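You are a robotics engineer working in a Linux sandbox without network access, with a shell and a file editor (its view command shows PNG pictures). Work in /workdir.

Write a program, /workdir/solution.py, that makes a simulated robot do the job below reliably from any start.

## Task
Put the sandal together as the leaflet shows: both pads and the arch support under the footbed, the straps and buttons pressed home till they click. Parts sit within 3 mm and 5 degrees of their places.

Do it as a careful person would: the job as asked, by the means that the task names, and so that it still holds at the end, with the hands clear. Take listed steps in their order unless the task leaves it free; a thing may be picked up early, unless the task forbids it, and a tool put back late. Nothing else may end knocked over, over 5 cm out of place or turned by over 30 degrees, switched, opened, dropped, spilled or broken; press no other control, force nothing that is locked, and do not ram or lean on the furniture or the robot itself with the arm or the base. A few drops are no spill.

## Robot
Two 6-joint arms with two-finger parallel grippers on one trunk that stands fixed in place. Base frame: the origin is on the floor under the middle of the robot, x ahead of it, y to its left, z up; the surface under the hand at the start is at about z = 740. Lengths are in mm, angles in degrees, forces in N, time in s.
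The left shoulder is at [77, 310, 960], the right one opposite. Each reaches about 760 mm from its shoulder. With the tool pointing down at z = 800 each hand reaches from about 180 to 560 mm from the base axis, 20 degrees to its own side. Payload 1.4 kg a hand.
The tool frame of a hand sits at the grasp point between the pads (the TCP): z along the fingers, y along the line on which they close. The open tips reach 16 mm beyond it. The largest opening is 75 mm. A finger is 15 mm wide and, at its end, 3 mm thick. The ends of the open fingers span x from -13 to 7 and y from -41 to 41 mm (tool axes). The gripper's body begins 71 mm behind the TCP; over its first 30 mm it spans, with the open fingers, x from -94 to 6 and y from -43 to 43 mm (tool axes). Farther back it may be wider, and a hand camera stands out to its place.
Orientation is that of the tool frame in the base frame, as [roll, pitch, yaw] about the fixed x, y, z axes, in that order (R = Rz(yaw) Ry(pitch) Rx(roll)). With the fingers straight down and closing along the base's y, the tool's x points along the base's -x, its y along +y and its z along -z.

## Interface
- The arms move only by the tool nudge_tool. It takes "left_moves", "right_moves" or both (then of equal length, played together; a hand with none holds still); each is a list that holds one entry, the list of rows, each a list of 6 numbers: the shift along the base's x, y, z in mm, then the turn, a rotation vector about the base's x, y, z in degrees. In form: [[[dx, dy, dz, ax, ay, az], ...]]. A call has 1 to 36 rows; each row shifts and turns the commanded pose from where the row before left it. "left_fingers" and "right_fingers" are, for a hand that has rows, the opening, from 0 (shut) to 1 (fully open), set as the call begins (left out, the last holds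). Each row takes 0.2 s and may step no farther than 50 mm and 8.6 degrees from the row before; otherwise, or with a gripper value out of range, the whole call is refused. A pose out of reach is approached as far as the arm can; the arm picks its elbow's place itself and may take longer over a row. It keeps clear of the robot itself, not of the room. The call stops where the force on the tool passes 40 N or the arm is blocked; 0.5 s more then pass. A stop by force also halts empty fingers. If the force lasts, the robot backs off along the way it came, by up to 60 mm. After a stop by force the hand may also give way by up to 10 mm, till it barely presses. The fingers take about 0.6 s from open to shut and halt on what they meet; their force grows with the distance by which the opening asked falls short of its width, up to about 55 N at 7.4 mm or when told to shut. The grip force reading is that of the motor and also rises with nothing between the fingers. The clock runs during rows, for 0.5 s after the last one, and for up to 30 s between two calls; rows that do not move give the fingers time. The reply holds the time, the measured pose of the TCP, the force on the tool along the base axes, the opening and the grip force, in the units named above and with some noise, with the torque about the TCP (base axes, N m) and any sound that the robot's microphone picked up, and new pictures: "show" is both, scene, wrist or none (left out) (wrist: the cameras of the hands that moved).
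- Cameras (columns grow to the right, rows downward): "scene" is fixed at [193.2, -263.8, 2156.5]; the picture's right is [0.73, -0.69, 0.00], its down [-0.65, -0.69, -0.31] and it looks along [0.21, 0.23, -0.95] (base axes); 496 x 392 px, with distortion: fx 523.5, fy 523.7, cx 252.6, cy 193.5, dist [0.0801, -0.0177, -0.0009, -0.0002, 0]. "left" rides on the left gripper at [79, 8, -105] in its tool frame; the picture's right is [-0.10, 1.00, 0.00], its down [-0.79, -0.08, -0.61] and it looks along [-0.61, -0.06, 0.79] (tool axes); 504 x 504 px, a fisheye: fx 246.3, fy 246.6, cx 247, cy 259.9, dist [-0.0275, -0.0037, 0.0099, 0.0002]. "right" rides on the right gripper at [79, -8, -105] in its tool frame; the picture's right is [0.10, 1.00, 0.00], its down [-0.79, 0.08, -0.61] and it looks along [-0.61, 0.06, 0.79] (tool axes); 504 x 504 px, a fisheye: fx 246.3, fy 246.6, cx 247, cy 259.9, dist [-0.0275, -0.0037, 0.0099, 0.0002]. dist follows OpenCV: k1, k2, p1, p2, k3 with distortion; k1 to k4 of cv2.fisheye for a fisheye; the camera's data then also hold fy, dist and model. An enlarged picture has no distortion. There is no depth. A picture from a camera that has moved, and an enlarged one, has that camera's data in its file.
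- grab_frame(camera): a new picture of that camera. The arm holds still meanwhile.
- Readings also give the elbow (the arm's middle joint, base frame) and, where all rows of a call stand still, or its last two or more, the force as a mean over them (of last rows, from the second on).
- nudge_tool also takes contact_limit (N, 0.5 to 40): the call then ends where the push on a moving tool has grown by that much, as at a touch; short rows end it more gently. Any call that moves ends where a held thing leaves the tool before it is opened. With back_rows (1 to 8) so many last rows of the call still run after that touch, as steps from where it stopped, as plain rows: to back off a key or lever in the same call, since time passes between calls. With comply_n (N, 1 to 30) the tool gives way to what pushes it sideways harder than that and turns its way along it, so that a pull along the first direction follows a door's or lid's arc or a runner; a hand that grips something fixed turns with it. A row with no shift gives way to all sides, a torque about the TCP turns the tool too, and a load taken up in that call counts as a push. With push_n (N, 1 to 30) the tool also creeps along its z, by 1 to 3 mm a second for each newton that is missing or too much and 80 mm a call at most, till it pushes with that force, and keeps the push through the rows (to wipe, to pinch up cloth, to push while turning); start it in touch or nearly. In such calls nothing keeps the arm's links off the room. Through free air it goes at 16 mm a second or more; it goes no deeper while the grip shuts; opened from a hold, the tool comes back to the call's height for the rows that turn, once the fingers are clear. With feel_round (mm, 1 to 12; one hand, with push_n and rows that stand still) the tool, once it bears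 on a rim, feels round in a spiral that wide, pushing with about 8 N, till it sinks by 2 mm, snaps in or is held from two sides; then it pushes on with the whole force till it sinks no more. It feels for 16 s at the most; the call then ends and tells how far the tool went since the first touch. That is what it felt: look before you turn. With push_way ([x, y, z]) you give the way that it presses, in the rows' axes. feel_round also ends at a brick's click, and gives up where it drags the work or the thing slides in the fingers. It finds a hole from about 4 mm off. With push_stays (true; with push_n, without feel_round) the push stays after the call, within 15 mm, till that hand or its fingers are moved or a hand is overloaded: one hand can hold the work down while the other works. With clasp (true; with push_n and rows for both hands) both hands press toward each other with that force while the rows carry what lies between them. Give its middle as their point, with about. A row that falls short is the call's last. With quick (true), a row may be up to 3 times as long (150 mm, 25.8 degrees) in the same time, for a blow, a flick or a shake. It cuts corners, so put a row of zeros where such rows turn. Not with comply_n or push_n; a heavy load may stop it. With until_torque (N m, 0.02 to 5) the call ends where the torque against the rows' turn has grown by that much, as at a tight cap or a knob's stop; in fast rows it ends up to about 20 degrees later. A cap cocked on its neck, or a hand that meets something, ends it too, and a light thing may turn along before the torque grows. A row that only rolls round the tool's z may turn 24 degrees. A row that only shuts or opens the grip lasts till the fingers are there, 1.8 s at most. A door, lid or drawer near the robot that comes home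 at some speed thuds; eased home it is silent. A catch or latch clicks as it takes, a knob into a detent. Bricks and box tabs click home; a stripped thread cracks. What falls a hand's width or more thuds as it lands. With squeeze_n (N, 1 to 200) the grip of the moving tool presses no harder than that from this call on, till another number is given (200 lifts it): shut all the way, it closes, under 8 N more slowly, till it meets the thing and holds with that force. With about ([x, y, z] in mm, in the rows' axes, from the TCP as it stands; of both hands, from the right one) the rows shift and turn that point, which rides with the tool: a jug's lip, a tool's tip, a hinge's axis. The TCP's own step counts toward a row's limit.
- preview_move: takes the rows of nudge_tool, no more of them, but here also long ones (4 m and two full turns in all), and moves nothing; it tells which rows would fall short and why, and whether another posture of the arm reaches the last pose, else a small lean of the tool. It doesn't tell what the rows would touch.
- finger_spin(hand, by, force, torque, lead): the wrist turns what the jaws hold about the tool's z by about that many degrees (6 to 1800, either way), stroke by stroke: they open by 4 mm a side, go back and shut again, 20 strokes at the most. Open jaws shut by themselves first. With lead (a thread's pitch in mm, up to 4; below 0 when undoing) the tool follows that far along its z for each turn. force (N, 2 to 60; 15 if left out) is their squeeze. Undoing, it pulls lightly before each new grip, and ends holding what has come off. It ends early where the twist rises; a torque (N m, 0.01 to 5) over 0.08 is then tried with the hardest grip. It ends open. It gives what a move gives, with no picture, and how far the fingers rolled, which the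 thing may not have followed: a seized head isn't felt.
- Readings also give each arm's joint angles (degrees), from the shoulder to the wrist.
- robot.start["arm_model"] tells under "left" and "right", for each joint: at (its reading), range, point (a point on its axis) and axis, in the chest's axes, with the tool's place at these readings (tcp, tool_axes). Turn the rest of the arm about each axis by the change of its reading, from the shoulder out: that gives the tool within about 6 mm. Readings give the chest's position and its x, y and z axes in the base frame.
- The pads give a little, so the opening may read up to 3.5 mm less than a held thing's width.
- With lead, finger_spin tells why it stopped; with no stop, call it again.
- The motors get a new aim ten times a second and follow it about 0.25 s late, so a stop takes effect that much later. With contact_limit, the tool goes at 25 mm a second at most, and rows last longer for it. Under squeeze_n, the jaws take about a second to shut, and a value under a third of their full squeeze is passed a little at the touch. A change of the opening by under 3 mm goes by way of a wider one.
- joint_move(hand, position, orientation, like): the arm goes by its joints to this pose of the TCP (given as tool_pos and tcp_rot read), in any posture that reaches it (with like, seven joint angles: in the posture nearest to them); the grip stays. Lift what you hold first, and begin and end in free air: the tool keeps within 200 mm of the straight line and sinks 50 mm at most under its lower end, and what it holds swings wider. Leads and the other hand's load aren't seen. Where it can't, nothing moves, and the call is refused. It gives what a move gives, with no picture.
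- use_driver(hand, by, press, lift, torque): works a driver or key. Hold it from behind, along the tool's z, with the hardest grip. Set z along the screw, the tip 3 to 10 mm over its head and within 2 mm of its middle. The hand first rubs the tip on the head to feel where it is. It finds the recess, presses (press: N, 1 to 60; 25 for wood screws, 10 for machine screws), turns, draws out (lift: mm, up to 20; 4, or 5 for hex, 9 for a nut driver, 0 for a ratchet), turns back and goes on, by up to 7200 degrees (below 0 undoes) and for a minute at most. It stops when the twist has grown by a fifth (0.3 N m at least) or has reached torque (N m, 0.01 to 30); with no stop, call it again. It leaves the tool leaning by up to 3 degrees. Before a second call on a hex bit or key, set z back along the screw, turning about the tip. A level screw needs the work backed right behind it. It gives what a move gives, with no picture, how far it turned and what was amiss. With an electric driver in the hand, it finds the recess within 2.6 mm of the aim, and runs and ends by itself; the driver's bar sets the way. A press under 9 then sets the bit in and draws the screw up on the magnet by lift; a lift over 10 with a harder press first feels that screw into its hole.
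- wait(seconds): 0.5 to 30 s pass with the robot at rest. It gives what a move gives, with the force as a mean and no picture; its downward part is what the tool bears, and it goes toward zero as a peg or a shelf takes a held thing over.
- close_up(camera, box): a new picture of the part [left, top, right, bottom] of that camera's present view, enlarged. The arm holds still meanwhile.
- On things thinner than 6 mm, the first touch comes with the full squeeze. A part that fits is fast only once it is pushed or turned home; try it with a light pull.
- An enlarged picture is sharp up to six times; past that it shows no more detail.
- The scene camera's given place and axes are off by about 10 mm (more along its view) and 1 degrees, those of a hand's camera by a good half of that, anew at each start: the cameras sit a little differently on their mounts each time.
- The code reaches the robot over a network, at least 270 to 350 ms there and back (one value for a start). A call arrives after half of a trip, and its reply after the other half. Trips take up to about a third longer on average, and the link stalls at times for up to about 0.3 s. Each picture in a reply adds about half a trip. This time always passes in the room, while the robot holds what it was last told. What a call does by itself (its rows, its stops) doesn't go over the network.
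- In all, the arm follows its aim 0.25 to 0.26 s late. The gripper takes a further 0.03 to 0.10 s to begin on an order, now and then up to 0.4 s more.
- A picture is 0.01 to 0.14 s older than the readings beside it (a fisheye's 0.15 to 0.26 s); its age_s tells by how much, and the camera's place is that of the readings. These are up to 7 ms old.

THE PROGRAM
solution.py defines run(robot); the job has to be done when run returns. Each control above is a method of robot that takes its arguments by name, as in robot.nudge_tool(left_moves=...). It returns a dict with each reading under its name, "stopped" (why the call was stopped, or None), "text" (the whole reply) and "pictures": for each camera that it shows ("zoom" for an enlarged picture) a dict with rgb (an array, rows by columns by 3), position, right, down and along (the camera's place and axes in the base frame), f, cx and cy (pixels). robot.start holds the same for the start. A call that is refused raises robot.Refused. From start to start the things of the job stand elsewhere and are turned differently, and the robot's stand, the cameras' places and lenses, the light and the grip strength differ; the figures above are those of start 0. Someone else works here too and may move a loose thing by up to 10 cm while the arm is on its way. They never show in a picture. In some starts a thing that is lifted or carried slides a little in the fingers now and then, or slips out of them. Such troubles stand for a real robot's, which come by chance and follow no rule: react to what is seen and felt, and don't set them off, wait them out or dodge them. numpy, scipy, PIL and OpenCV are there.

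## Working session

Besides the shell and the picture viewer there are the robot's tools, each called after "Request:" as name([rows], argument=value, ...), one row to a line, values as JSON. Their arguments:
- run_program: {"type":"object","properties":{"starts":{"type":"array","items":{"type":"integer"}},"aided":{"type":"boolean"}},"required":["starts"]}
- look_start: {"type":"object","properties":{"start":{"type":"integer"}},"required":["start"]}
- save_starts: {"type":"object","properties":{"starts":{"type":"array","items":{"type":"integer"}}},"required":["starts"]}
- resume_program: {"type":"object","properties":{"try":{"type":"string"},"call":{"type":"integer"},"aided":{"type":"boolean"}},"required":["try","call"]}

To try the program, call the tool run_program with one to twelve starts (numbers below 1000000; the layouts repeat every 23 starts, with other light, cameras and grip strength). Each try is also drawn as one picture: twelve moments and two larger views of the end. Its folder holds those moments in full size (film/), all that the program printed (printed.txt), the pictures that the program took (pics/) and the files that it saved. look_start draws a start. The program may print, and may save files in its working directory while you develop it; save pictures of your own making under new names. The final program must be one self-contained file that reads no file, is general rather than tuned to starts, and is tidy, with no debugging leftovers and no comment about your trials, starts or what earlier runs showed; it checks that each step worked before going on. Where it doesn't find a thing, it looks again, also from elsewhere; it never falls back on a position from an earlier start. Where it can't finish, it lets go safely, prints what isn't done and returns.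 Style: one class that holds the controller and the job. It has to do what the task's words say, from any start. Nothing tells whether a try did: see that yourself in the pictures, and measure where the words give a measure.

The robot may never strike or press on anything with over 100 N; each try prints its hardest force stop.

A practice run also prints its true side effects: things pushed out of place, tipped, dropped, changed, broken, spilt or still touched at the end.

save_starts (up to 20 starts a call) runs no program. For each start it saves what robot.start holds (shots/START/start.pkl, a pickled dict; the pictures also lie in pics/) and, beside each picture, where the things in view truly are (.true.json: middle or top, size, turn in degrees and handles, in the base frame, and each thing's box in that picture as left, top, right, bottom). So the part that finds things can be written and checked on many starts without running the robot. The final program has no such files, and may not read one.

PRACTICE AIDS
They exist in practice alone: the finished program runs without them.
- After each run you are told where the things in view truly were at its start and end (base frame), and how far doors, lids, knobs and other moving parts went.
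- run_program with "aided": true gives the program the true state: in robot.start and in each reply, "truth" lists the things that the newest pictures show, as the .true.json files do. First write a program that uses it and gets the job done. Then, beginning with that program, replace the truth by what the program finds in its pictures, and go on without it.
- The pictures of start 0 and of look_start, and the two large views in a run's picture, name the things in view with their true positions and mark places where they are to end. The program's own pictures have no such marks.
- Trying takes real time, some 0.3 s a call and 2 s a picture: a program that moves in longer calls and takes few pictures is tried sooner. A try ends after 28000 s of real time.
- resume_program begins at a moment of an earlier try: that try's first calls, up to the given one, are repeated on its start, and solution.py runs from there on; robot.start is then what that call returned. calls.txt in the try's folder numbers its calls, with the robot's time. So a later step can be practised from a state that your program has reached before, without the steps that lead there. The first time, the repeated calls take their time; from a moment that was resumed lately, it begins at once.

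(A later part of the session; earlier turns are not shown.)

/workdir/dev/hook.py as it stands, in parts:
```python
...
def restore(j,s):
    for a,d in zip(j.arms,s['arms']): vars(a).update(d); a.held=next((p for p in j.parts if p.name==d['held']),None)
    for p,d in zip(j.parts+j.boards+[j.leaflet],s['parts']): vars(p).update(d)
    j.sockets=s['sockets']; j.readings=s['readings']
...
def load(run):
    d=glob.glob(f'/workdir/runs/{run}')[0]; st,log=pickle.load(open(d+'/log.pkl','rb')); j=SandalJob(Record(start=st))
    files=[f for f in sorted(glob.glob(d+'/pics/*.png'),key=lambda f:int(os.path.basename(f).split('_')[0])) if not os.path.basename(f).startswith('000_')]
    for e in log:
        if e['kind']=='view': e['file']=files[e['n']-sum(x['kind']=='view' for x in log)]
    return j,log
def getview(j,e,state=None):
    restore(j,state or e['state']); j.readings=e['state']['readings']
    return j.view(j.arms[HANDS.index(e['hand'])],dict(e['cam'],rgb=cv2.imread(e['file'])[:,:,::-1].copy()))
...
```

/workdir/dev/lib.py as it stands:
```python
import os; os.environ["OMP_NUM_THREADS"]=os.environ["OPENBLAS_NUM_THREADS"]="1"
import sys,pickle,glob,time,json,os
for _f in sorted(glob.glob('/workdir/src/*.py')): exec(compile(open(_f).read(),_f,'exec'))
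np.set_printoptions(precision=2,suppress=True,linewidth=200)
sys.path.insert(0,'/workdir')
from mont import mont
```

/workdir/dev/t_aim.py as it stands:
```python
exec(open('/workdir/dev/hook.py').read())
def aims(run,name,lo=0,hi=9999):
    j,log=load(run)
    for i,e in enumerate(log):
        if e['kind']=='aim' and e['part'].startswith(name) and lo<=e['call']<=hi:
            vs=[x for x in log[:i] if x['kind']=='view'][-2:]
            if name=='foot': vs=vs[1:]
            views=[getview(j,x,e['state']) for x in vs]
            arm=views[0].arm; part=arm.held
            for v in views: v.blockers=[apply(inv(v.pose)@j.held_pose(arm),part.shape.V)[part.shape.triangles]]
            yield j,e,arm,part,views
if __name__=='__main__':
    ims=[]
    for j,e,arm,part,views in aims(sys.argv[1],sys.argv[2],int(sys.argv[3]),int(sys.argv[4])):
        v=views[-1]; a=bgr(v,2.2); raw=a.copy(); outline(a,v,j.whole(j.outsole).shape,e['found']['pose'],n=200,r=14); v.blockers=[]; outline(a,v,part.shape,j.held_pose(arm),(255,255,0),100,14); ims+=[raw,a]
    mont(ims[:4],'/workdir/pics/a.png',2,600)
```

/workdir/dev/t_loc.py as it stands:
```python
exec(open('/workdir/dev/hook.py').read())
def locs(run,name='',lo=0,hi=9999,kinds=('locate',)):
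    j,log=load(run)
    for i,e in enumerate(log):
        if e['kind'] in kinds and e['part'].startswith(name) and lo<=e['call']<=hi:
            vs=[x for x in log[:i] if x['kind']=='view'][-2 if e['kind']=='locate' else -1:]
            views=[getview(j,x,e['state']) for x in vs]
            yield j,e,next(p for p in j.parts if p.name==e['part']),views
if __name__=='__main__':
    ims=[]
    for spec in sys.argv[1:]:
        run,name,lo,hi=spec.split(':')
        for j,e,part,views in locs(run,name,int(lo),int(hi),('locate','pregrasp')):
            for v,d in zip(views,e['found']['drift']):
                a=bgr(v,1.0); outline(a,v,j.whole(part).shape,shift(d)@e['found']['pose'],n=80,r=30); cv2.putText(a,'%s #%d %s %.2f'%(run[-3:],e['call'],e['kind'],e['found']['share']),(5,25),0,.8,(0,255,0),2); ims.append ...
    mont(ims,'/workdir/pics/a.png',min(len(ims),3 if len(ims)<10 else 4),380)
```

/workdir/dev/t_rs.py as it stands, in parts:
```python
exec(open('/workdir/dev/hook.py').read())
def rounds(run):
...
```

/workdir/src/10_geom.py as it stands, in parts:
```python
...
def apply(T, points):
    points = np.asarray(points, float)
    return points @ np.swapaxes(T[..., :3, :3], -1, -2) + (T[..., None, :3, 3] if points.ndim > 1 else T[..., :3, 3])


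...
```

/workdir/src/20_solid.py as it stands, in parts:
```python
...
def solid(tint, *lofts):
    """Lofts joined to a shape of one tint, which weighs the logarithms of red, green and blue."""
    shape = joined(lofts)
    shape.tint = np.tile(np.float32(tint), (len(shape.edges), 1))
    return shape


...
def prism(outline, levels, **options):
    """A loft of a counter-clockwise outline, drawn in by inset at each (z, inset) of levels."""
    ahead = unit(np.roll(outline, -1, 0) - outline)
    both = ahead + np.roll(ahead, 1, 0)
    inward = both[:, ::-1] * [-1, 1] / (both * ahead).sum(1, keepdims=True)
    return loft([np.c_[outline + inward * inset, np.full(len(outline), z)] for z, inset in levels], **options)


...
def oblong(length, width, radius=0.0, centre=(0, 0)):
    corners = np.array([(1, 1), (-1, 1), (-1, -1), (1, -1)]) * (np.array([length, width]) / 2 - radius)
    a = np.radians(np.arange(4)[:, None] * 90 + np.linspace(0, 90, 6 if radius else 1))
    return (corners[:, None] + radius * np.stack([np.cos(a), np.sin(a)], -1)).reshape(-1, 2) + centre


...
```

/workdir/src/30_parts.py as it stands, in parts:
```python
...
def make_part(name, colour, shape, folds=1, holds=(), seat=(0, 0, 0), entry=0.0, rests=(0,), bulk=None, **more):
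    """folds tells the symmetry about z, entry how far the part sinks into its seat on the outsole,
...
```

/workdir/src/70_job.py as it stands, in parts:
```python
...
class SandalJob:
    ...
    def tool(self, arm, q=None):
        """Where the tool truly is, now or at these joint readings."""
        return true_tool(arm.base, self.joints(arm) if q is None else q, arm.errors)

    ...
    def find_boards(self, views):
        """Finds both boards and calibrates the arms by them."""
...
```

View /workdir/pics/a.png

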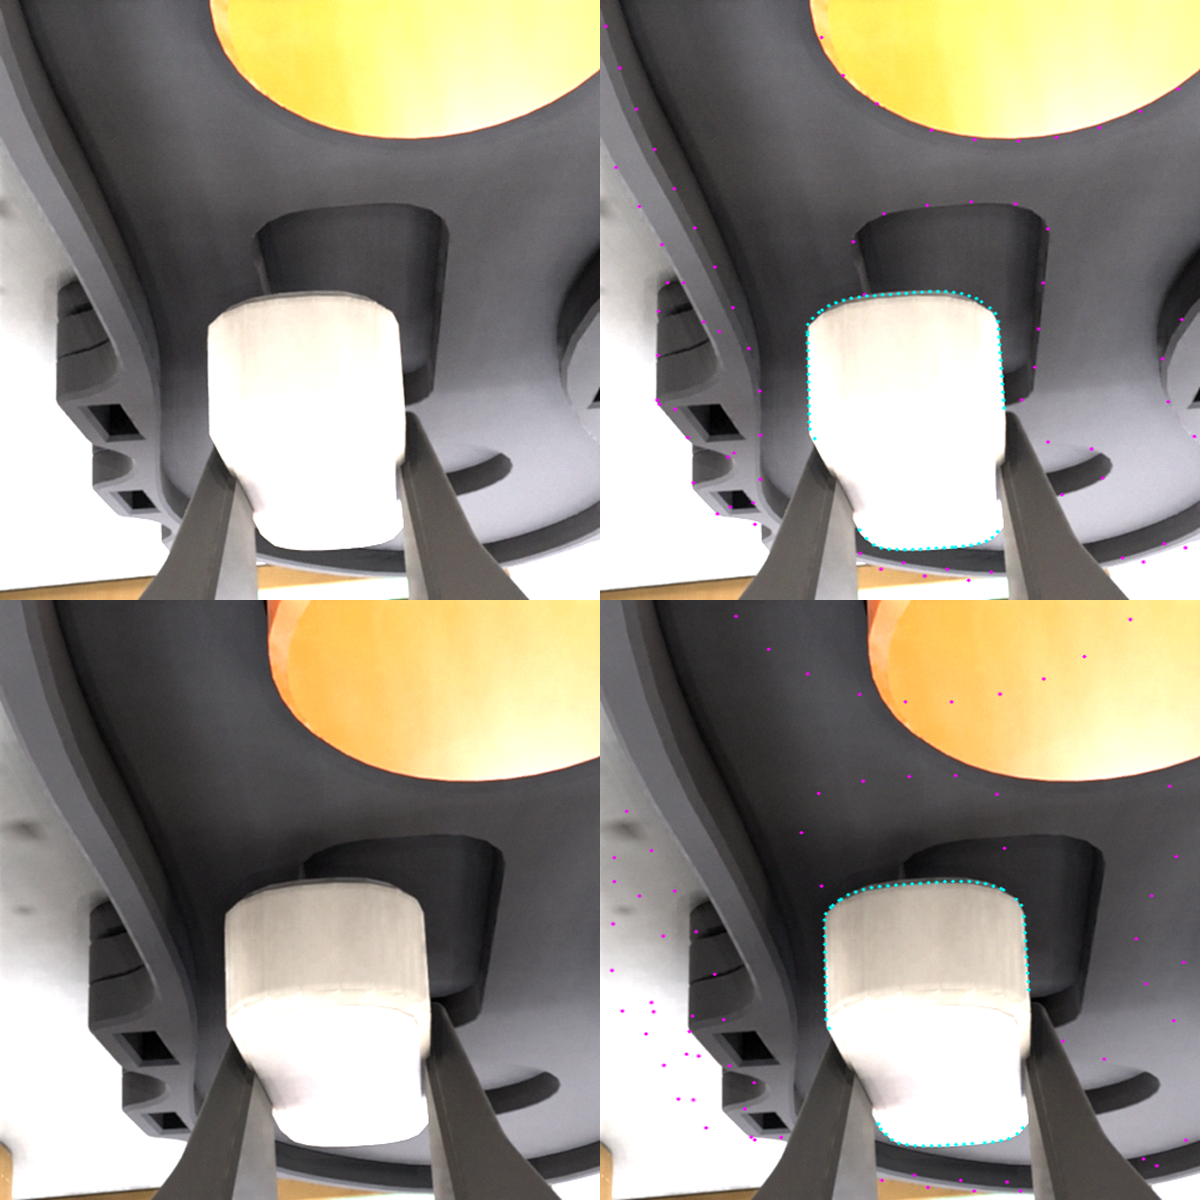

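```bash
cd /workdir/runs && grep -v -E "find|grip|place|plan| aim" 021_start166/notes.txt | cut -c1-130 | tail -n +8
```

```text
#70 heel locate d[1.1 0.0 5.2 -0.8 -2.5 -1.1] tilt 0 share=0.99
#73 heel pregrasp d[-0.3 -1.1 3.8 -0.1 1.1 -0.4] tilt 1 share=0.97
#77 heel closed w 32.5 off=[-1.  -0.2 -0.4 -0.1  0.1  0.1] opening=43.98
#88 heel ready [-0.2 -0.0 9.2 0.1 0.0 0.0] F[0 -2 2]
#89 heel touch [1.8 -2.2 0.4 -0.7 -0.9 -0.1] F[-4 -1 12]
#91 heel seen [-0.3 -0.4 4.1 1.1 3.9 1.0] F[-4 -1 12]
#94 heel check  off=0.64 step=[-0.2 -0.1  0.4  0.5  0.7 -0. ] share=1.00 work=0.63
#99 arch locate d[1.5 0.6 -1.4 -1.1 -8.0 -1.6] tilt 0 share=0.69
#102 arch pregrasp d[0.3 0.6 3.0 -0.8 1.5 -0.0] tilt 2 share=0.71
#106 arch closed w 21.0 off=[ 0.4  0.5  0.4  0.2 -0.1  0.2] opening=32.00
#117 arch ready [0.3 0.3 7.2 0.0 0.1 -0.2] F[-4 4 1]
#118 arch touch [0.3 0.3 -4.2 0.2 0.3 -0.1] F[-2 2 12]
#120 arch seen [1.4 1.1 -2.4 -0.8 1.3 -0.4] F[-2 2 12]
#123 arch check  off=1.99 step=[ 0.1  0.5 -0.4 -1.4  1.9 -0.6] share=0.77 work=0.46
#127 ball locate d[1.7 2.8 3.8 0.5 -0.5 -0.8] tilt 0 share=1.00
#130 ball pregrasp d[-1.4 -2.0 3.0 0.1 0.6 -0.5] tilt 1 share=0.95
#134 ball closed w 40.3 off=[-0.2  0.5  0.1 -0.2  0.2  0.1] opening=51.99
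#149 ball ready [0.1 -0.8 10.3 -0.0 0.0 0.2] F[-1 2 3]
#150 ball touch [-0.5 -0.9 0.5 -0.2 0.4 0.4] F[1 -0 4]
#152 ball seen [0.6 -0.6 -0.4 -0.8 6.1 0.4] F[1 -0 4]
#155 ball check  off=0.50 step=[-0.1 -0.4 -0.   0.  -0.4  0.1] share=0.98 work=0.80
#159 foot locate d[1.5 0.5 3.5 0.2 -0.2 0.1] tilt 0 share=0.99
#162 foot pregrasp d[-0.4 0.3 5.2 -0.5 -0.0 0.1] tilt 0 share=0.97
#166 foot closed w 54.3 off=[ 0.3 -0.2  0.8  0.1  0.1 -0.2] opening=65.56
#173 foot ready [-0.3 -0.2 11.4 -0.0 0.2 0.0] F[-6 6 0]
#174 foot touch [0.4 -0.3 1.4 -0.0 0.1 0.1] F[-8 6 12]
#175 foot seen [-0.2 0.8 0.2 0.1 0.0 0.1] F[-8 6 12]
#178 foot check  off=1.67 step=[ 0.5 -0.4  1.3 -0.1 -0.2  0. ] share=1.00 work=0.62
#183 toe  locate d[2.8 0.7 1.2 0.4 -0.9 -0.1] tilt 5 share=0.90
#186 toe  pregrasp d[0.1 -1.4 3.7 -0.3 0.2 -0.2] tilt 5 share=0.95
#190 toe  closed w 21.0 off=[-1.2 -0.5 -0.9  0.1  0.2  0. ] opening=32.00
#200 toe  ready [0.3 0.1 14.7 0.1 -0.2 0.2] F[-0 -1 3]
#201 toe  touch [0.3 -1.3 5.8 -0.0 -0.2 -0.1] F[-2 -0 8]
#203 toe  seen [0.2 -0.1 4.2 0.6 -0.7 -0.1] F[-2 -0 8]
#210 toe  ready [-0.5 -0.8 13.9 -0.0 0.1 -0.0] F[0 -1 3]
     #211  snap
#211 toe  touch [-0.2 -0.6 -1.8 -0.0 0.1 -0.1] F[-1 -0 10]
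#213 toe  seen [-0.5 0.0 -1.4 0.0 -0.4 -0.1] F[-1 -0 10]
#217 toe  check  off=1.46 step=[-0.3  0.4 -0.9  0.2 -0.6 -0.1] share=0.99 work=0.62
#221 midd locate d[-4.9 2.8 6.7 7.4 0.3 1.8] tilt 88 share=0.18
#256 outs work [372 -34 743] cost=3.66 stay=3.66
#260 outs locate d[2.1 -0.4 0.8 -3.3 -3.9 0.3] tilt 0 share=0.89
#265 midd locate d[3.5 1.1 2.9 -5.0 -3.4 0.4] tilt 0 share=0.88
#268 midd pregrasp d[-1.4 -1.7 5.0 0.0 0.0 -0.3] tilt 0 share=0.92
#272 midd closed w 21.0 off=[-0.1  0.  -0.5 -0.1  0.1  0.1] opening=32.00
#282 midd ready [0.0 -0.3 13.7 0.0 -0.0 -0.0] F[-1 -1 3]
     #283  snap
#283 midd touch [0.6 -1.1 -2.3 -0.3 -0.1 -0.3] F[1 2 14]
#285 midd seen [-0.4 -0.1 -0.9 -0.4 -0.2 0.1] F[1 2 14]
#289 midd check  off=1.25 step=[ 0.5 -0.4 -0.4 -0.6 -0.4  0.1] share=0.99 work=0.81
#293 inst locate d[1.1 0.5 4.8 -0.3 0.2 0.4] tilt 0 share=0.89
#296 inst pregrasp d[-0.6 -0.3 4.6 0.2 0.0 0.0] tilt 0 share=0.90
#300 inst closed w 21.3 off=[-0.2  0.5  0.3  0.   0.2  0.3] opening=32.70
#311 inst ready [-0.4 -0.4 14.0 0.1 0.1 0.0] F[-3 -2 2]
     #312  snap
#312 inst touch [1.4 -0.1 -1.6 0.0 -0.3 -0.2] F[0 -1 15]
#314 inst seen [0.0 0.2 -0.7 0.5 0.4 0.0] F[0 -1 15]
#318 inst check  off=0.88 step=[ 0.5  0.5 -0.1  0.4  0.3  0. ] share=0.94 work=0.81
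#322 bmid locate d[2.5 1.6 4.7 8.1 -2.7 -2.6] tilt 4 share=0.89
#325 bmid pregrasp d[0.5 -0.8 5.2 0.1 0.2 -1.0] tilt 4 share=0.91
#329 bmid closed w 18.9 off=[-0.7  0.6  0.6  0.2  0.2 -0.2] opening=29.99
#339 bmid ready [-0.9 0.2 11.0 -0.1 0.1 -0.1] F[-1 -1 3]
     #340  snap
#340 bmid touch [-0.5 0.5 0.6 0.0 0.1 -0.3] F[2 0 11]
#342 bmid seen [0.3 -0.1 2.4 0.9 0.5 0.1] F[2 0 11]
#346 bmid check  off=3.01 step=[ 0.2  0.5  2.6 -1.6 -1.1  0.5] share=0.92 work=0.80
#350 bins locate d[1.6 3.2 6.3 -5.0 -1.4 -5.7] tilt 1 share=0.81
#353 bins pregrasp d[1.2 -4.3 -6.0 -0.3 0.4 -0.3] tilt 2 share=0.37
#357 bins closed w 18.7 off=[ 0.2 -1.   7.8  0.3 -0.2 -0.2] opening=29.99
#369 bins ready [-0.2 0.9 11.4 -0.1 0.0 0.2] F[-2 -2 0]
#370 bins touch [0.1 0.4 -5.1 -0.1 0.0 -0.1] F[4 1 13]
#372 bins seen [-0.2 -1.7 -4.3 1.0 0.6 0.4] F[4 1 13]
#373 bins pushed [1.8 -2.6 -11.0 0.3 0.0 0.0] F[-1 -3 25]
#375 bins seen [2.9 -3.2 -7.3 -0.2 -1.1 -0.0] F[-1 -3 25]
#376 bins pushed [3.2 -4.5 -16.2 -1.1 -0.9 0.0] F[1 -3 28]
#378 bins seen [5.3 -4.3 -8.9 -0.2 -2.1 -0.0] F[1 -3 28]
#386 bins ready [-0.5 -0.2 10.6 0.1 -0.3 -0.1] F[-0 -0 2]
#387 bins touch [-0.6 -0.4 -4.9 0.1 -0.3 -0.3] F[5 2 13]
#389 bins seen [0.2 -1.6 -4.3 0.1 -0.4 0.0] F[5 2 13]
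#390 bins pushed [1.8 -3.4 -11.2 -0.2 -0.8 -0.3] F[-2 -3 25]
#392 bins seen [3.5 -3.7 -7.8 -1.2 -2.3 -0.3] F[-2 -3 25]
#393 bins pushed [3.4 -6.1 -16.7 -1.6 -1.9 -0.3] F[1 -1 29]
#395 bins seen [5.8 -4.7 -9.4 -1.1 -3.1 -0.2] F[1 -1 29]
#401 bins ready [0.2 0.9 11.2 0.3 0.4 -0.1] F[-0 -1 2]
#402 bins touch [0.2 0.2 -5.7 0.2 0.3 -0.3] F[4 2 14]
#404 bins seen [-0.4 -0.7 -4.4 0.7 0.2 0.0] F[4 2 14]
#405 bins pushed [2.2 -3.6 -12.1 0.1 0.1 -0.5] F[-0 -3 25]
#407 bins seen [3.7 -3.8 -7.6 -0.6 -1.3 -0.4] F[-0 -3 25]
#408 bins pushed [4.0 -6.2 -17.5 -1.2 -0.9 -0.6] F[-1 -2 27]
#410 bins seen [6.2 -5.0 -9.0 -0.6 -1.9 -0.5] F[-1 -2 27]
#418 bins ready [0.1 0.2 10.6 -0.2 0.0 -0.2] F[-0 -1 3]
#419 bins touch [0.1 -0.9 -5.0 -0.3 -0.2 -0.4] F[3 1 11]
#421 bins seen [-0.5 -1.8 -4.3 0.2 0.5 -0.3] F[3 1 11]
#422 bins pushed [2.4 -3.6 -11.3 -0.5 -0.4 -0.8] F[-0 -3 24]
#424 bins seen [4.1 -4.5 -6.6 -0.0 0.0 -0.7] F[-0 -3 24]
#425 bins pushed [5.1 -6.9 -15.9 -0.6 0.3 -0.8] F[1 -3 28]
#427 bins seen [6.7 -5.8 -8.6 -0.0 -1.1 -0.7] F[1 -3 28]
#434 bins ready [0.3 -0.7 11.5 0.0 -0.1 -0.1] F[-4 -3 1]
#435 bins touch [0.7 -0.9 -5.1 -0.2 -0.4 -0.3] F[4 1 13]
#437 bins seen [-0.1 -2.0 -4.9 0.6 0.5 -0.1] F[4 1 13]
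#438 bins pushed [3.3 -4.4 -11.4 -0.1 -0.2 -0.5] F[-1 0 24]
#440 bins seen [4.1 -4.7 -7.8 -1.5 -1.9 -0.1] F[-1 0 24]
#441 bins pushed [4.6 -7.3 -17.0 -1.9 -1.5 -0.1] F[1 -2 29]
#443 bins seen [6.8 -6.2 -9.1 -1.2 -2.7 0.4] F[1 -2 29]
#452 bins down [0.4 -0.2 1.0 0.2 -0.4 0.4] F[1 0 11]
#488 outs work [372 -34 743] cost=0.00 stay=0.00
#492 outs locate d[2.0 -1.5 0.1 -3.6 -4.2 0.1] tilt 0 share=0.85
#497 bins locate d[2.2 2.9 6.9 -7.0 -2.8 -2.8] tilt 3 share=0.92
#500 bins pregrasp d[-0.7 0.0 5.5 -0.1 -0.4 0.5] tilt 4 share=0.92
#504 bins closed w 18.8 off=[ 0.1 -0.4  1.  -0.1  0.   0.1] opening=29.99
#515 bins ready [-0.5 -0.6 10.4 0.1 0.1 -0.1] F[-0 -1 3]
     #516  snap
#516 bins touch [-0.2 0.6 0.2 0.4 -0.1 -0.3] F[-3 -4 9]
#518 bins seen [0.1 -0.1 2.1 0.1 -0.1 -0.3] F[-3 -4 9]
#522 bins check  off=3.12 step=[-0.1  0.7  2.6 -1.8 -0.9  0.1] share=0.96 work=0.80
```

```bash
cd /workdir && python dev/t_loc.py 021_start166:button:350:353 && cp pics/a.png pics/b.png && python dev/t_aim.py 021_start166 button 365 373 && grep -E "^#3[56][0-9] bins (grip|aim)" runs/021_start166/notes.txt; python -c "
import cv2,numpy as np
a=cv2.imread('/workdir/pics/a.png');b=cv2.imread('/workdir/pics/b.png');b=cv2.resize(b,(a.shape[1],b.shape[0]*a.shape[1]//b.shape[1]));cv2.imwrite('/workdir/pics/a.png',cv2.resize(np.vstack([b,a]),None,fx=.75,fy=.75))"
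```

```text
#359 bins grip [6.8 -0.2 -11.2 -0.9 1.4 -0.1] share=0.94
#364 bins grip [-10.6 0.7 13.0 2.9 22.7 3.7] share=0.89
#364 bins aim [0.5 -1.0 3.3 0.4 0.2 -0.4] share=0.72
#367 bins grip [-0.0 -0.0 0.1 -0.1 -0.2 -0.2] share=0.87
#367 bins aim [0.5 -3.3 2.7 0.8 1.2 -0.3] share=0.62
```

View /workdir/pics/a.png

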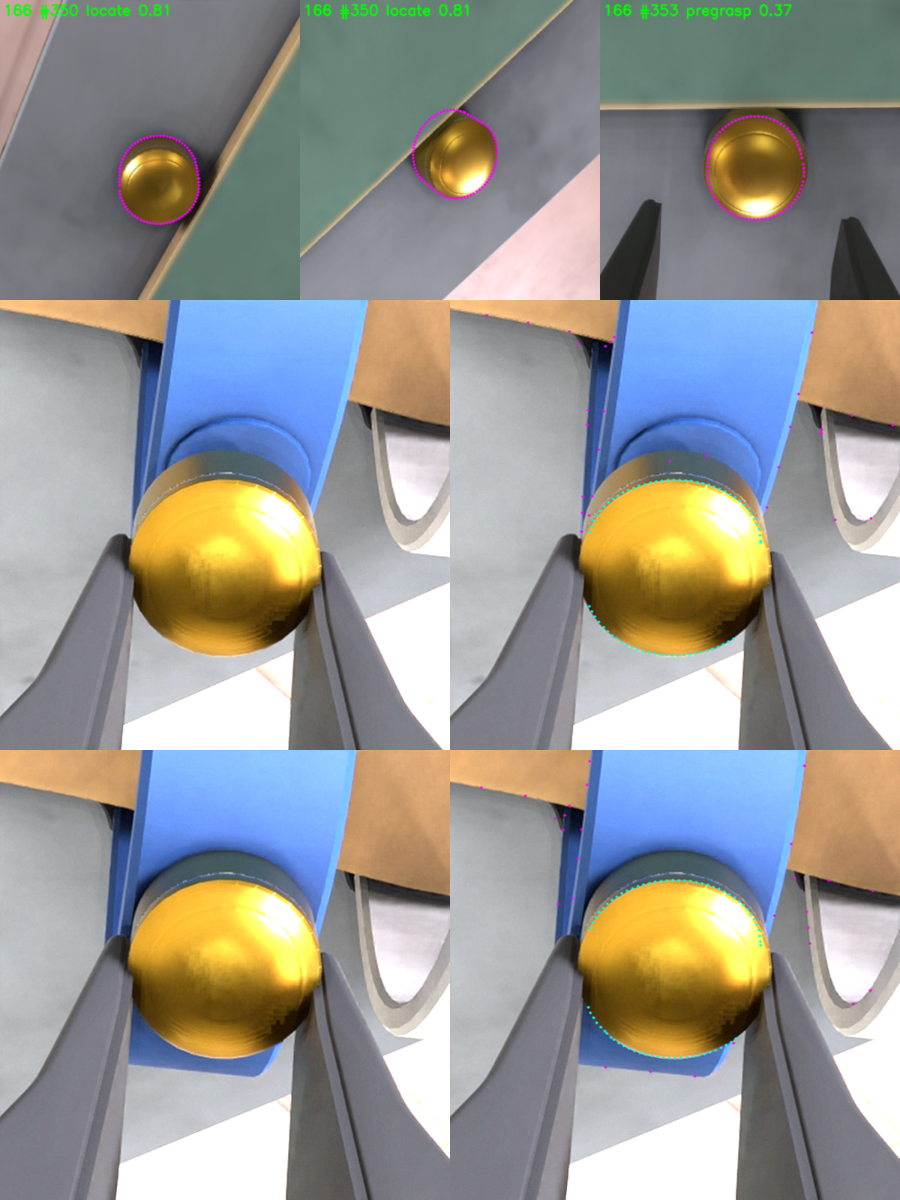

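```bash
cd /workdir/runs && for r in 021_*; do echo $r pregrasp z: $(grep pregrasp $r/notes.txt | awk '$NF!~/share=0.[0-5]/{print $6}' | tr '\n' ' ') "| aim z:" $(grep " aim " $r/notes.txt | awk '$2!=p{print $6; p=$2}' | tr '\n' ' '); done; for r in 164 174; do grep -E "touch|pushed|snap|check|pop|closed" 021_start$r/notes.txt | cut -c1-110; done
```

```text
021_start164 pregrasp z: -0.3 0.1 4.4 1.1 4.5 2.9 3.0 3.1 | aim z: 2.6 2.5 5.1 2.5 0.2 1.8 1.7 1.4 3.1
021_start166 pregrasp z: 5.4 3.8 3.0 3.0 5.2 3.7 5.0 4.6 5.2 5.5 | aim z: 3.8 5.9 7.0 2.9 2.7 2.8 2.3 2.9 3.3
021_start169 pregrasp z: 0.9 4.4 | aim z: 4.4
021_start174 pregrasp z: 2.4 4.2 -0.5 2.9 0.5 1.7 3.1 1.7 4.2 5.0 | aim z: 2.0 1.0 4.1 1.5 2.9 3.9 1.7 2.6 3.5
021_start176 pregrasp z: 2.4 1.5 | aim z: 4.7 4.4
021_start180 pregrasp z: 2.6 | aim z: 3.5
#57 heel closed w 32.2 off=[ 0.3  0.6 -0.2  0.1 -0.1 -0.1] opening=43.98
#70 heel touch [0.3 0.1 -0.4 0.0 0.1 -0.1] F[-6 -5 14]
#75 heel check  off=1.40 step=[ 0.9  0.3  0.7 -0.5  0.3  0.3] share=1.00 work=0.87
#86 arch closed w 20.8 off=[-0.2  0.2  0.   0.2 -0.1  0.1] opening=32.00
#102 arch touch [1.3 0.1 -2.1 -0.1 -0.1 -0.2] F[5 3 9]
#107 arch check  off=4.19 step=[-0.7  0.4  2.1  1.9  3.4 -0.2] share=0.89 work=0.39
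#112 arch check  off=1.54 step=[ 0.4 -0.8  1.   0.6  0.1 -0.1] share=0.60 work=0.71
#123 ball closed w 40.5 off=[ 2.8 -0.   1.  -0.1 -0.3  0.1] opening=51.99
#136 ball touch [-0.8 -0.5 -1.5 -0.4 0.2 0.0] F[6 -1 12]
#141 ball check  off=0.84 step=[ 0.   0.5  0.2  0.2 -0.2  0.8] share=1.00 work=0.64
#152 foot closed w 54.0 off=[ 0.2  0.1  0.8  0.   0.2 -0.1] opening=65.71
#161 foot touch [0.5 -1.0 6.0 -0.2 -0.0 -0.1] F[3 -2 10]
#168 foot touch [0.1 -0.2 -0.3 -0.0 0.2 -0.0] F[-1 0 11]
#172 foot check  off=1.18 step=[-0.6 -0.4  0.8  0.1  0.   0.1] share=0.98 work=0.76
#184 toe  closed w 21.0 off=[ 0.4 -0.6  1.7 -0.  -0.1  0. ] opening=32.00
     #196  snap
#196 toe  touch [-0.2 0.3 -2.0 -0.2 -0.2 0.1] F[2 -0 14]
#202 toe  check  off=1.21 step=[ 0.7 -0.2 -0.6 -0.3 -0.5 -0.1] share=1.00 work=0.82
#213 midd closed w 20.9 off=[-0.5  1.7  1.1  0.2  0.2 -0. ] opening=32.00
     #224  snap
#224 midd touch [1.2 -0.2 -1.4 -0.2 -0.3 0.0] F[6 5 13]
#230 midd check  off=1.51 step=[ 0.4  0.2  0.4 -0.7  0.   0.3] share=0.98 work=0.75
#241 inst closed w 21.0 off=[ 0.3 -0.4  0.4  0.2  0.1  0.2] opening=32.00
     #252  snap
#252 inst touch [0.9 -0.1 -2.9 0.2 -0.5 -0.4] F[7 4 12]
#258 inst check  off=1.35 step=[ 0.9 -0.5 -0.4 -0.8 -0.3 -0. ] share=0.99 work=0.87
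#269 bmid closed w 18.8 off=[-0.5  0.3 -0.3  0.1  0.1  0.1] opening=29.99
     #281  snap
#281 bmid touch [-1.1 -0.0 0.1 0.0 0.1 -0.2] F[4 2 13]
#287 bmid check  off=3.19 step=[-0.1  0.1  2.6 -2.9 -1.1 -0.9] share=0.90 work=0.87
#344 bins closed w 18.6 off=[ 0.1 -1.4  9.6  0.4 -0.7 -0.3] opening=29.99
     #356  snap
#356 bins touch [1.2 -2.3 -0.2 -1.2 -1.0 0.3] F[-4 -2 9]
#362 bins check  off=2.43 step=[-0.2  0.3 -0.8 -6.5 -2.1 -0.8] share=0.97 work=0.82
#56 heel closed w 32.5 off=[-0.5  1.3 -0.6  0.  -0.  -0.1] opening=43.98
#69 heel touch [0.2 0.5 1.6 0.0 -0.3 0.1] F[-2 2 2]
#74 heel check  off=0.95 step=[-0.5 -0.3  0.6 -0.3 -0.4  0.2] share=1.00 work=0.91
#131 arch closed w 20.9 off=[-0.3  0.2  0.4  0.1  0.2 -0.1] opening=35.45
#184 arch closed w 64.7 off=[-0.3  0.4  0.9 -0.2  0.   0. ] opening=75.00
#195 arch touch [1.3 -0.9 -1.4 0.1 -0.3 0.1] F[-1 2 9]
#200 arch check  off=1.98 step=[ 1.1 -0.5 -0.7  1.3  1.1  0.2] share=0.72 work=0.81
#212 ball closed w 40.4 off=[-0.6 -0.3  0.1 -0.2  0.2 -0.1] opening=51.99
#227 ball touch [-1.0 0.6 -1.5 0.1 0.3 -0.1] F[-3 -3 11]
#232 ball check  off=0.98 step=[-0.2  0.3  0.9  0.   0.   0.2] share=1.00 work=0.75
#244 foot closed w 54.6 off=[ 0.5  0.2  0.4  0.  -0.2 -0.1] opening=65.70
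#254 foot touch [1.5 2.1 -0.7 0.8 -0.7 0.2] F[-6 6 14]
#258 foot check  off=1.16 step=[ 0.4  0.4  0.6 -0.2 -0.3 -0.1] share=0.97 work=0.78
#270 toe  closed w 21.0 off=[-0.5  0.1 -0.6 -0.  -0.1  0.1] opening=32.00
#281 toe  touch [-1.0 1.0 5.9 0.3 -0.0 -0.2] F[1 -0 8]
     #290  snap
#290 toe  touch [-0.4 -0.1 -2.8 0.2 0.4 -0.2] F[7 1 11]
#296 toe  check  off=1.01 step=[ 0.7 -0.1 -0.6  0.3 -0.2 -0.1] share=1.00 work=0.62
#307 midd closed w 21.0 off=[ 0.4 -0.7  0.7 -0.1 -0.   0.1] opening=32.00
     #320  snap
#320 midd touch [0.2 -0.1 -2.0 0.3 0.2 -0.1] F[7 2 12]
#326 midd check  off=0.96 step=[0.3 0.2 0.2 0.5 0.4 0.1] share=0.97 work=0.74
#337 inst closed w 21.1 off=[ 0.3 -0.8 -0.5  0.2  0.   0.1] opening=32.00
#348 inst touch [0.1 -0.8 -1.2 -0.1 -0.1 -0.4] F[4 2 14]
     #351  snap
#351 inst pushed [-1.3 -0.1 -4.7 0.2 0.1 -0.7] F[-1 -1 25]
#357 inst check  off=2.03 step=[ 0.9 -0.8 -0.6 -1.3 -0.7 -0.5] share=0.99 work=0.79
#368 bmid closed w 18.5 off=[-0.3 -1.   1.8  0.  -0.1  0.1] opening=29.99
     #379  snap
#379 bmid touch [0.4 1.1 1.1 0.5 -0.1 0.0] F[-9 -7 9]
#385 bmid check  off=3.08 step=[ 0.6 -0.   2.4 -2.6 -1.8  0.6] share=0.93 work=0.83
#396 bins closed w 18.5 off=[-0.9  0.2 -0.7  0.2 -0.1  0.4] opening=29.99
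     #409  snap
#409 bins touch [0.6 -0.9 0.1 -0.4 -0.5 -0.0] F[-4 -4 9]
#415 bins check  off=3.95 step=[0.3 0.3 3.5 1.6 2.1 0.7] share=0.95 work=0.72
```

```bash
cd /workdir && cat dev/t_rs.py | head -12; cat > dev/t_bs.py <<'E'
exec(open('/workdir/dev/hook.py').read())
_ls=least_squares
def least_squares(*a,**k):
    r=_ls(*a,**k); COST[0]=r.cost; return r
COST=[0]
for run in sys.argv[1:]:
    j,log=load(run)
    sv=next(e for e in log if e['kind']=='survey')
    vs=[e for e in log if e['kind']=='view' and e['call']<=40 and 'picture' in e['by']]
    pre=[(e,[x for x in log[:i] if x['kind']=='view'][-1]) for i,e in enumerate(log) if e['kind']=='pregrasp' and e['found']['share']>0.85]
    for size,z in (280,-3.5),(280,0),(278,0),(276,0),(274,0),(282,0):
        views=[getview(j,e,sv['state']) for e in vs]
        for a in j.arms: a.errors=USUAL_ERRORS.copy()
        j.boards=[make_part("board","green",solid(GREENISH,prism(oblong(size,size),[(z-.05,0),(z,0)])),4) for _ in range(2)]
        j.find_boards(views); err=[a.errors for a in j.arms]; dz=[]
        for e,v in pre:
            a=j.arms[HANDS.index(v['hand'])]; restore(j,v['state']); T0=j.tool(a); a.errors=err[HANDS.index(v['hand'])]; p=next(p for p in j.parts if p.name==e['part'])
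            dz.append(apply(j.tool(a)@inv(T0)@e['found']['pose'],p.middle)[2]-apply(p.pose,p.middle)[2])
        print(run,size,z,'cost %.1f n %d'%(COST[0],len(j.sightings)),'dz %.1f sd %.1f'%(np.mean(dz),np.std(dz)),'base z',err[0][14].round(1),err[1][14].round(1))
E
python dev/t_bs.py 021_start166 021_start164 > /tmp/a.txt & python dev/t_bs.py 021_start174 021_start176 >/tmp/b.txt; wait; cat /tmp/a.txt /tmp/b.txt
```

```text
exec(open('/workdir/dev/hook.py').read())
def rounds(run):
    j,log=load(run); vs=[e for e in log if e['kind']=='view' and 'look_round' in e['by'] and e['cam'].get('model')=='fisheye']
    sur=[e for e in log if e['kind']=='survey'][0]
    for k in range(0,len(vs)-15,16):
        st=sur['state'] if k==0 else vs[k]['state']
        views=[getview(j,e,st) for e in vs[k:k+16]]
        yield j,views
if __name__=='__main__':
  j,views=next(rounds('020_start166')); part=j.steps[5]; tr=truth(166); W=gauge(j,tr); t=[t for t in tr if 'middle' in t['name']][0]
  explain(views,j.leaflet)
  T=shift(t['c']*[1,1,0]+[0,0,749])@about(Z,t['y']); ims=[]
021_start166 280 -3.5 cost 37.6 n 24 dz 4.4 sd 0.8 base z -0.4 -3.5
021_start166 280 0 cost 37.8 n 24 dz 4.5 sd 0.8 base z -0.2 -3.5
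021_start166 278 0 cost 35.6 n 24 dz 2.3 sd 1.0 base z -1.5 -4.5
021_start166 276 0 cost 38.3 n 24 dz 0.1 sd 1.4 base z -2.4 -5.4
021_start166 274 0 cost 49.2 n 24 dz -2.0 sd 1.9 base z -3.0 -6.4
021_start166 282 0 cost 46.0 n 24 dz 6.6 sd 1.0 base z 0.6 -2.6
021_start164 280 -3.5 cost 43.8 n 24 dz 2.8 sd 1.5 base z -2.2 -2.3
021_start164 280 0 cost 49.9 n 24 dz 2.7 sd 1.6 base z -2.0 -2.6
021_start164 278 0 cost 39.7 n 24 dz 0.7 sd 1.2 base z -3.1 -3.1
021_start164 276 0 cost 48.1 n 24 dz -1.7 sd 1.4 base z -3.5 -4.0
021_start164 274 0 cost 54.9 n 24 dz -3.7 sd 1.7 base z -4.4 -4.6
021_start164 282 0 cost 58.5 n 24 dz 4.8 sd 2.0 base z -1.1 -1.6
021_start174 280 -3.5 cost 64.9 n 23 dz 2.6 sd 1.2 base z -1.9 -1.9
021_start174 280 0 cost 60.1 n 23 dz 2.7 sd 1.2 base z -2.0 -1.7
021_start174 278 0 cost 64.5 n 23 dz 0.0 sd 1.4 base z -2.5 -2.8
021_start174 276 0 cost 55.3 n 23 dz -2.2 sd 1.7 base z -3.7 -3.0
021_start174 274 0 cost 78.3 n 23 dz -4.8 sd 1.8 base z -4.0 -4.6
021_start174 282 0 cost 73.7 n 23 dz 5.5 sd 1.0 base z -1.3 -0.7
021_start176 280 -3.5 cost 38.9 n 19 dz -0.4 sd 0.2 base z 0.9 -2.1
021_start176 280 0 cost 39.3 n 19 dz -0.4 sd 0.2 base z 1.0 -2.1
021_start176 278 0 cost 34.7 n 15 dz -3.1 sd 0.4 base z -0.0 -0.3
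021_start176 276 0 cost 39.7 n 19 dz -2.5 sd 0.0 base z -3.9 -1.0
021_start176 274 0 cost 62.6 n 20 dz -4.9 sd 0.1 base z -4.5 -0.9
021_start176 282 0 cost 45.5 n 19 dz 2.3 sd 0.3 base z 1.9 -1.3
```

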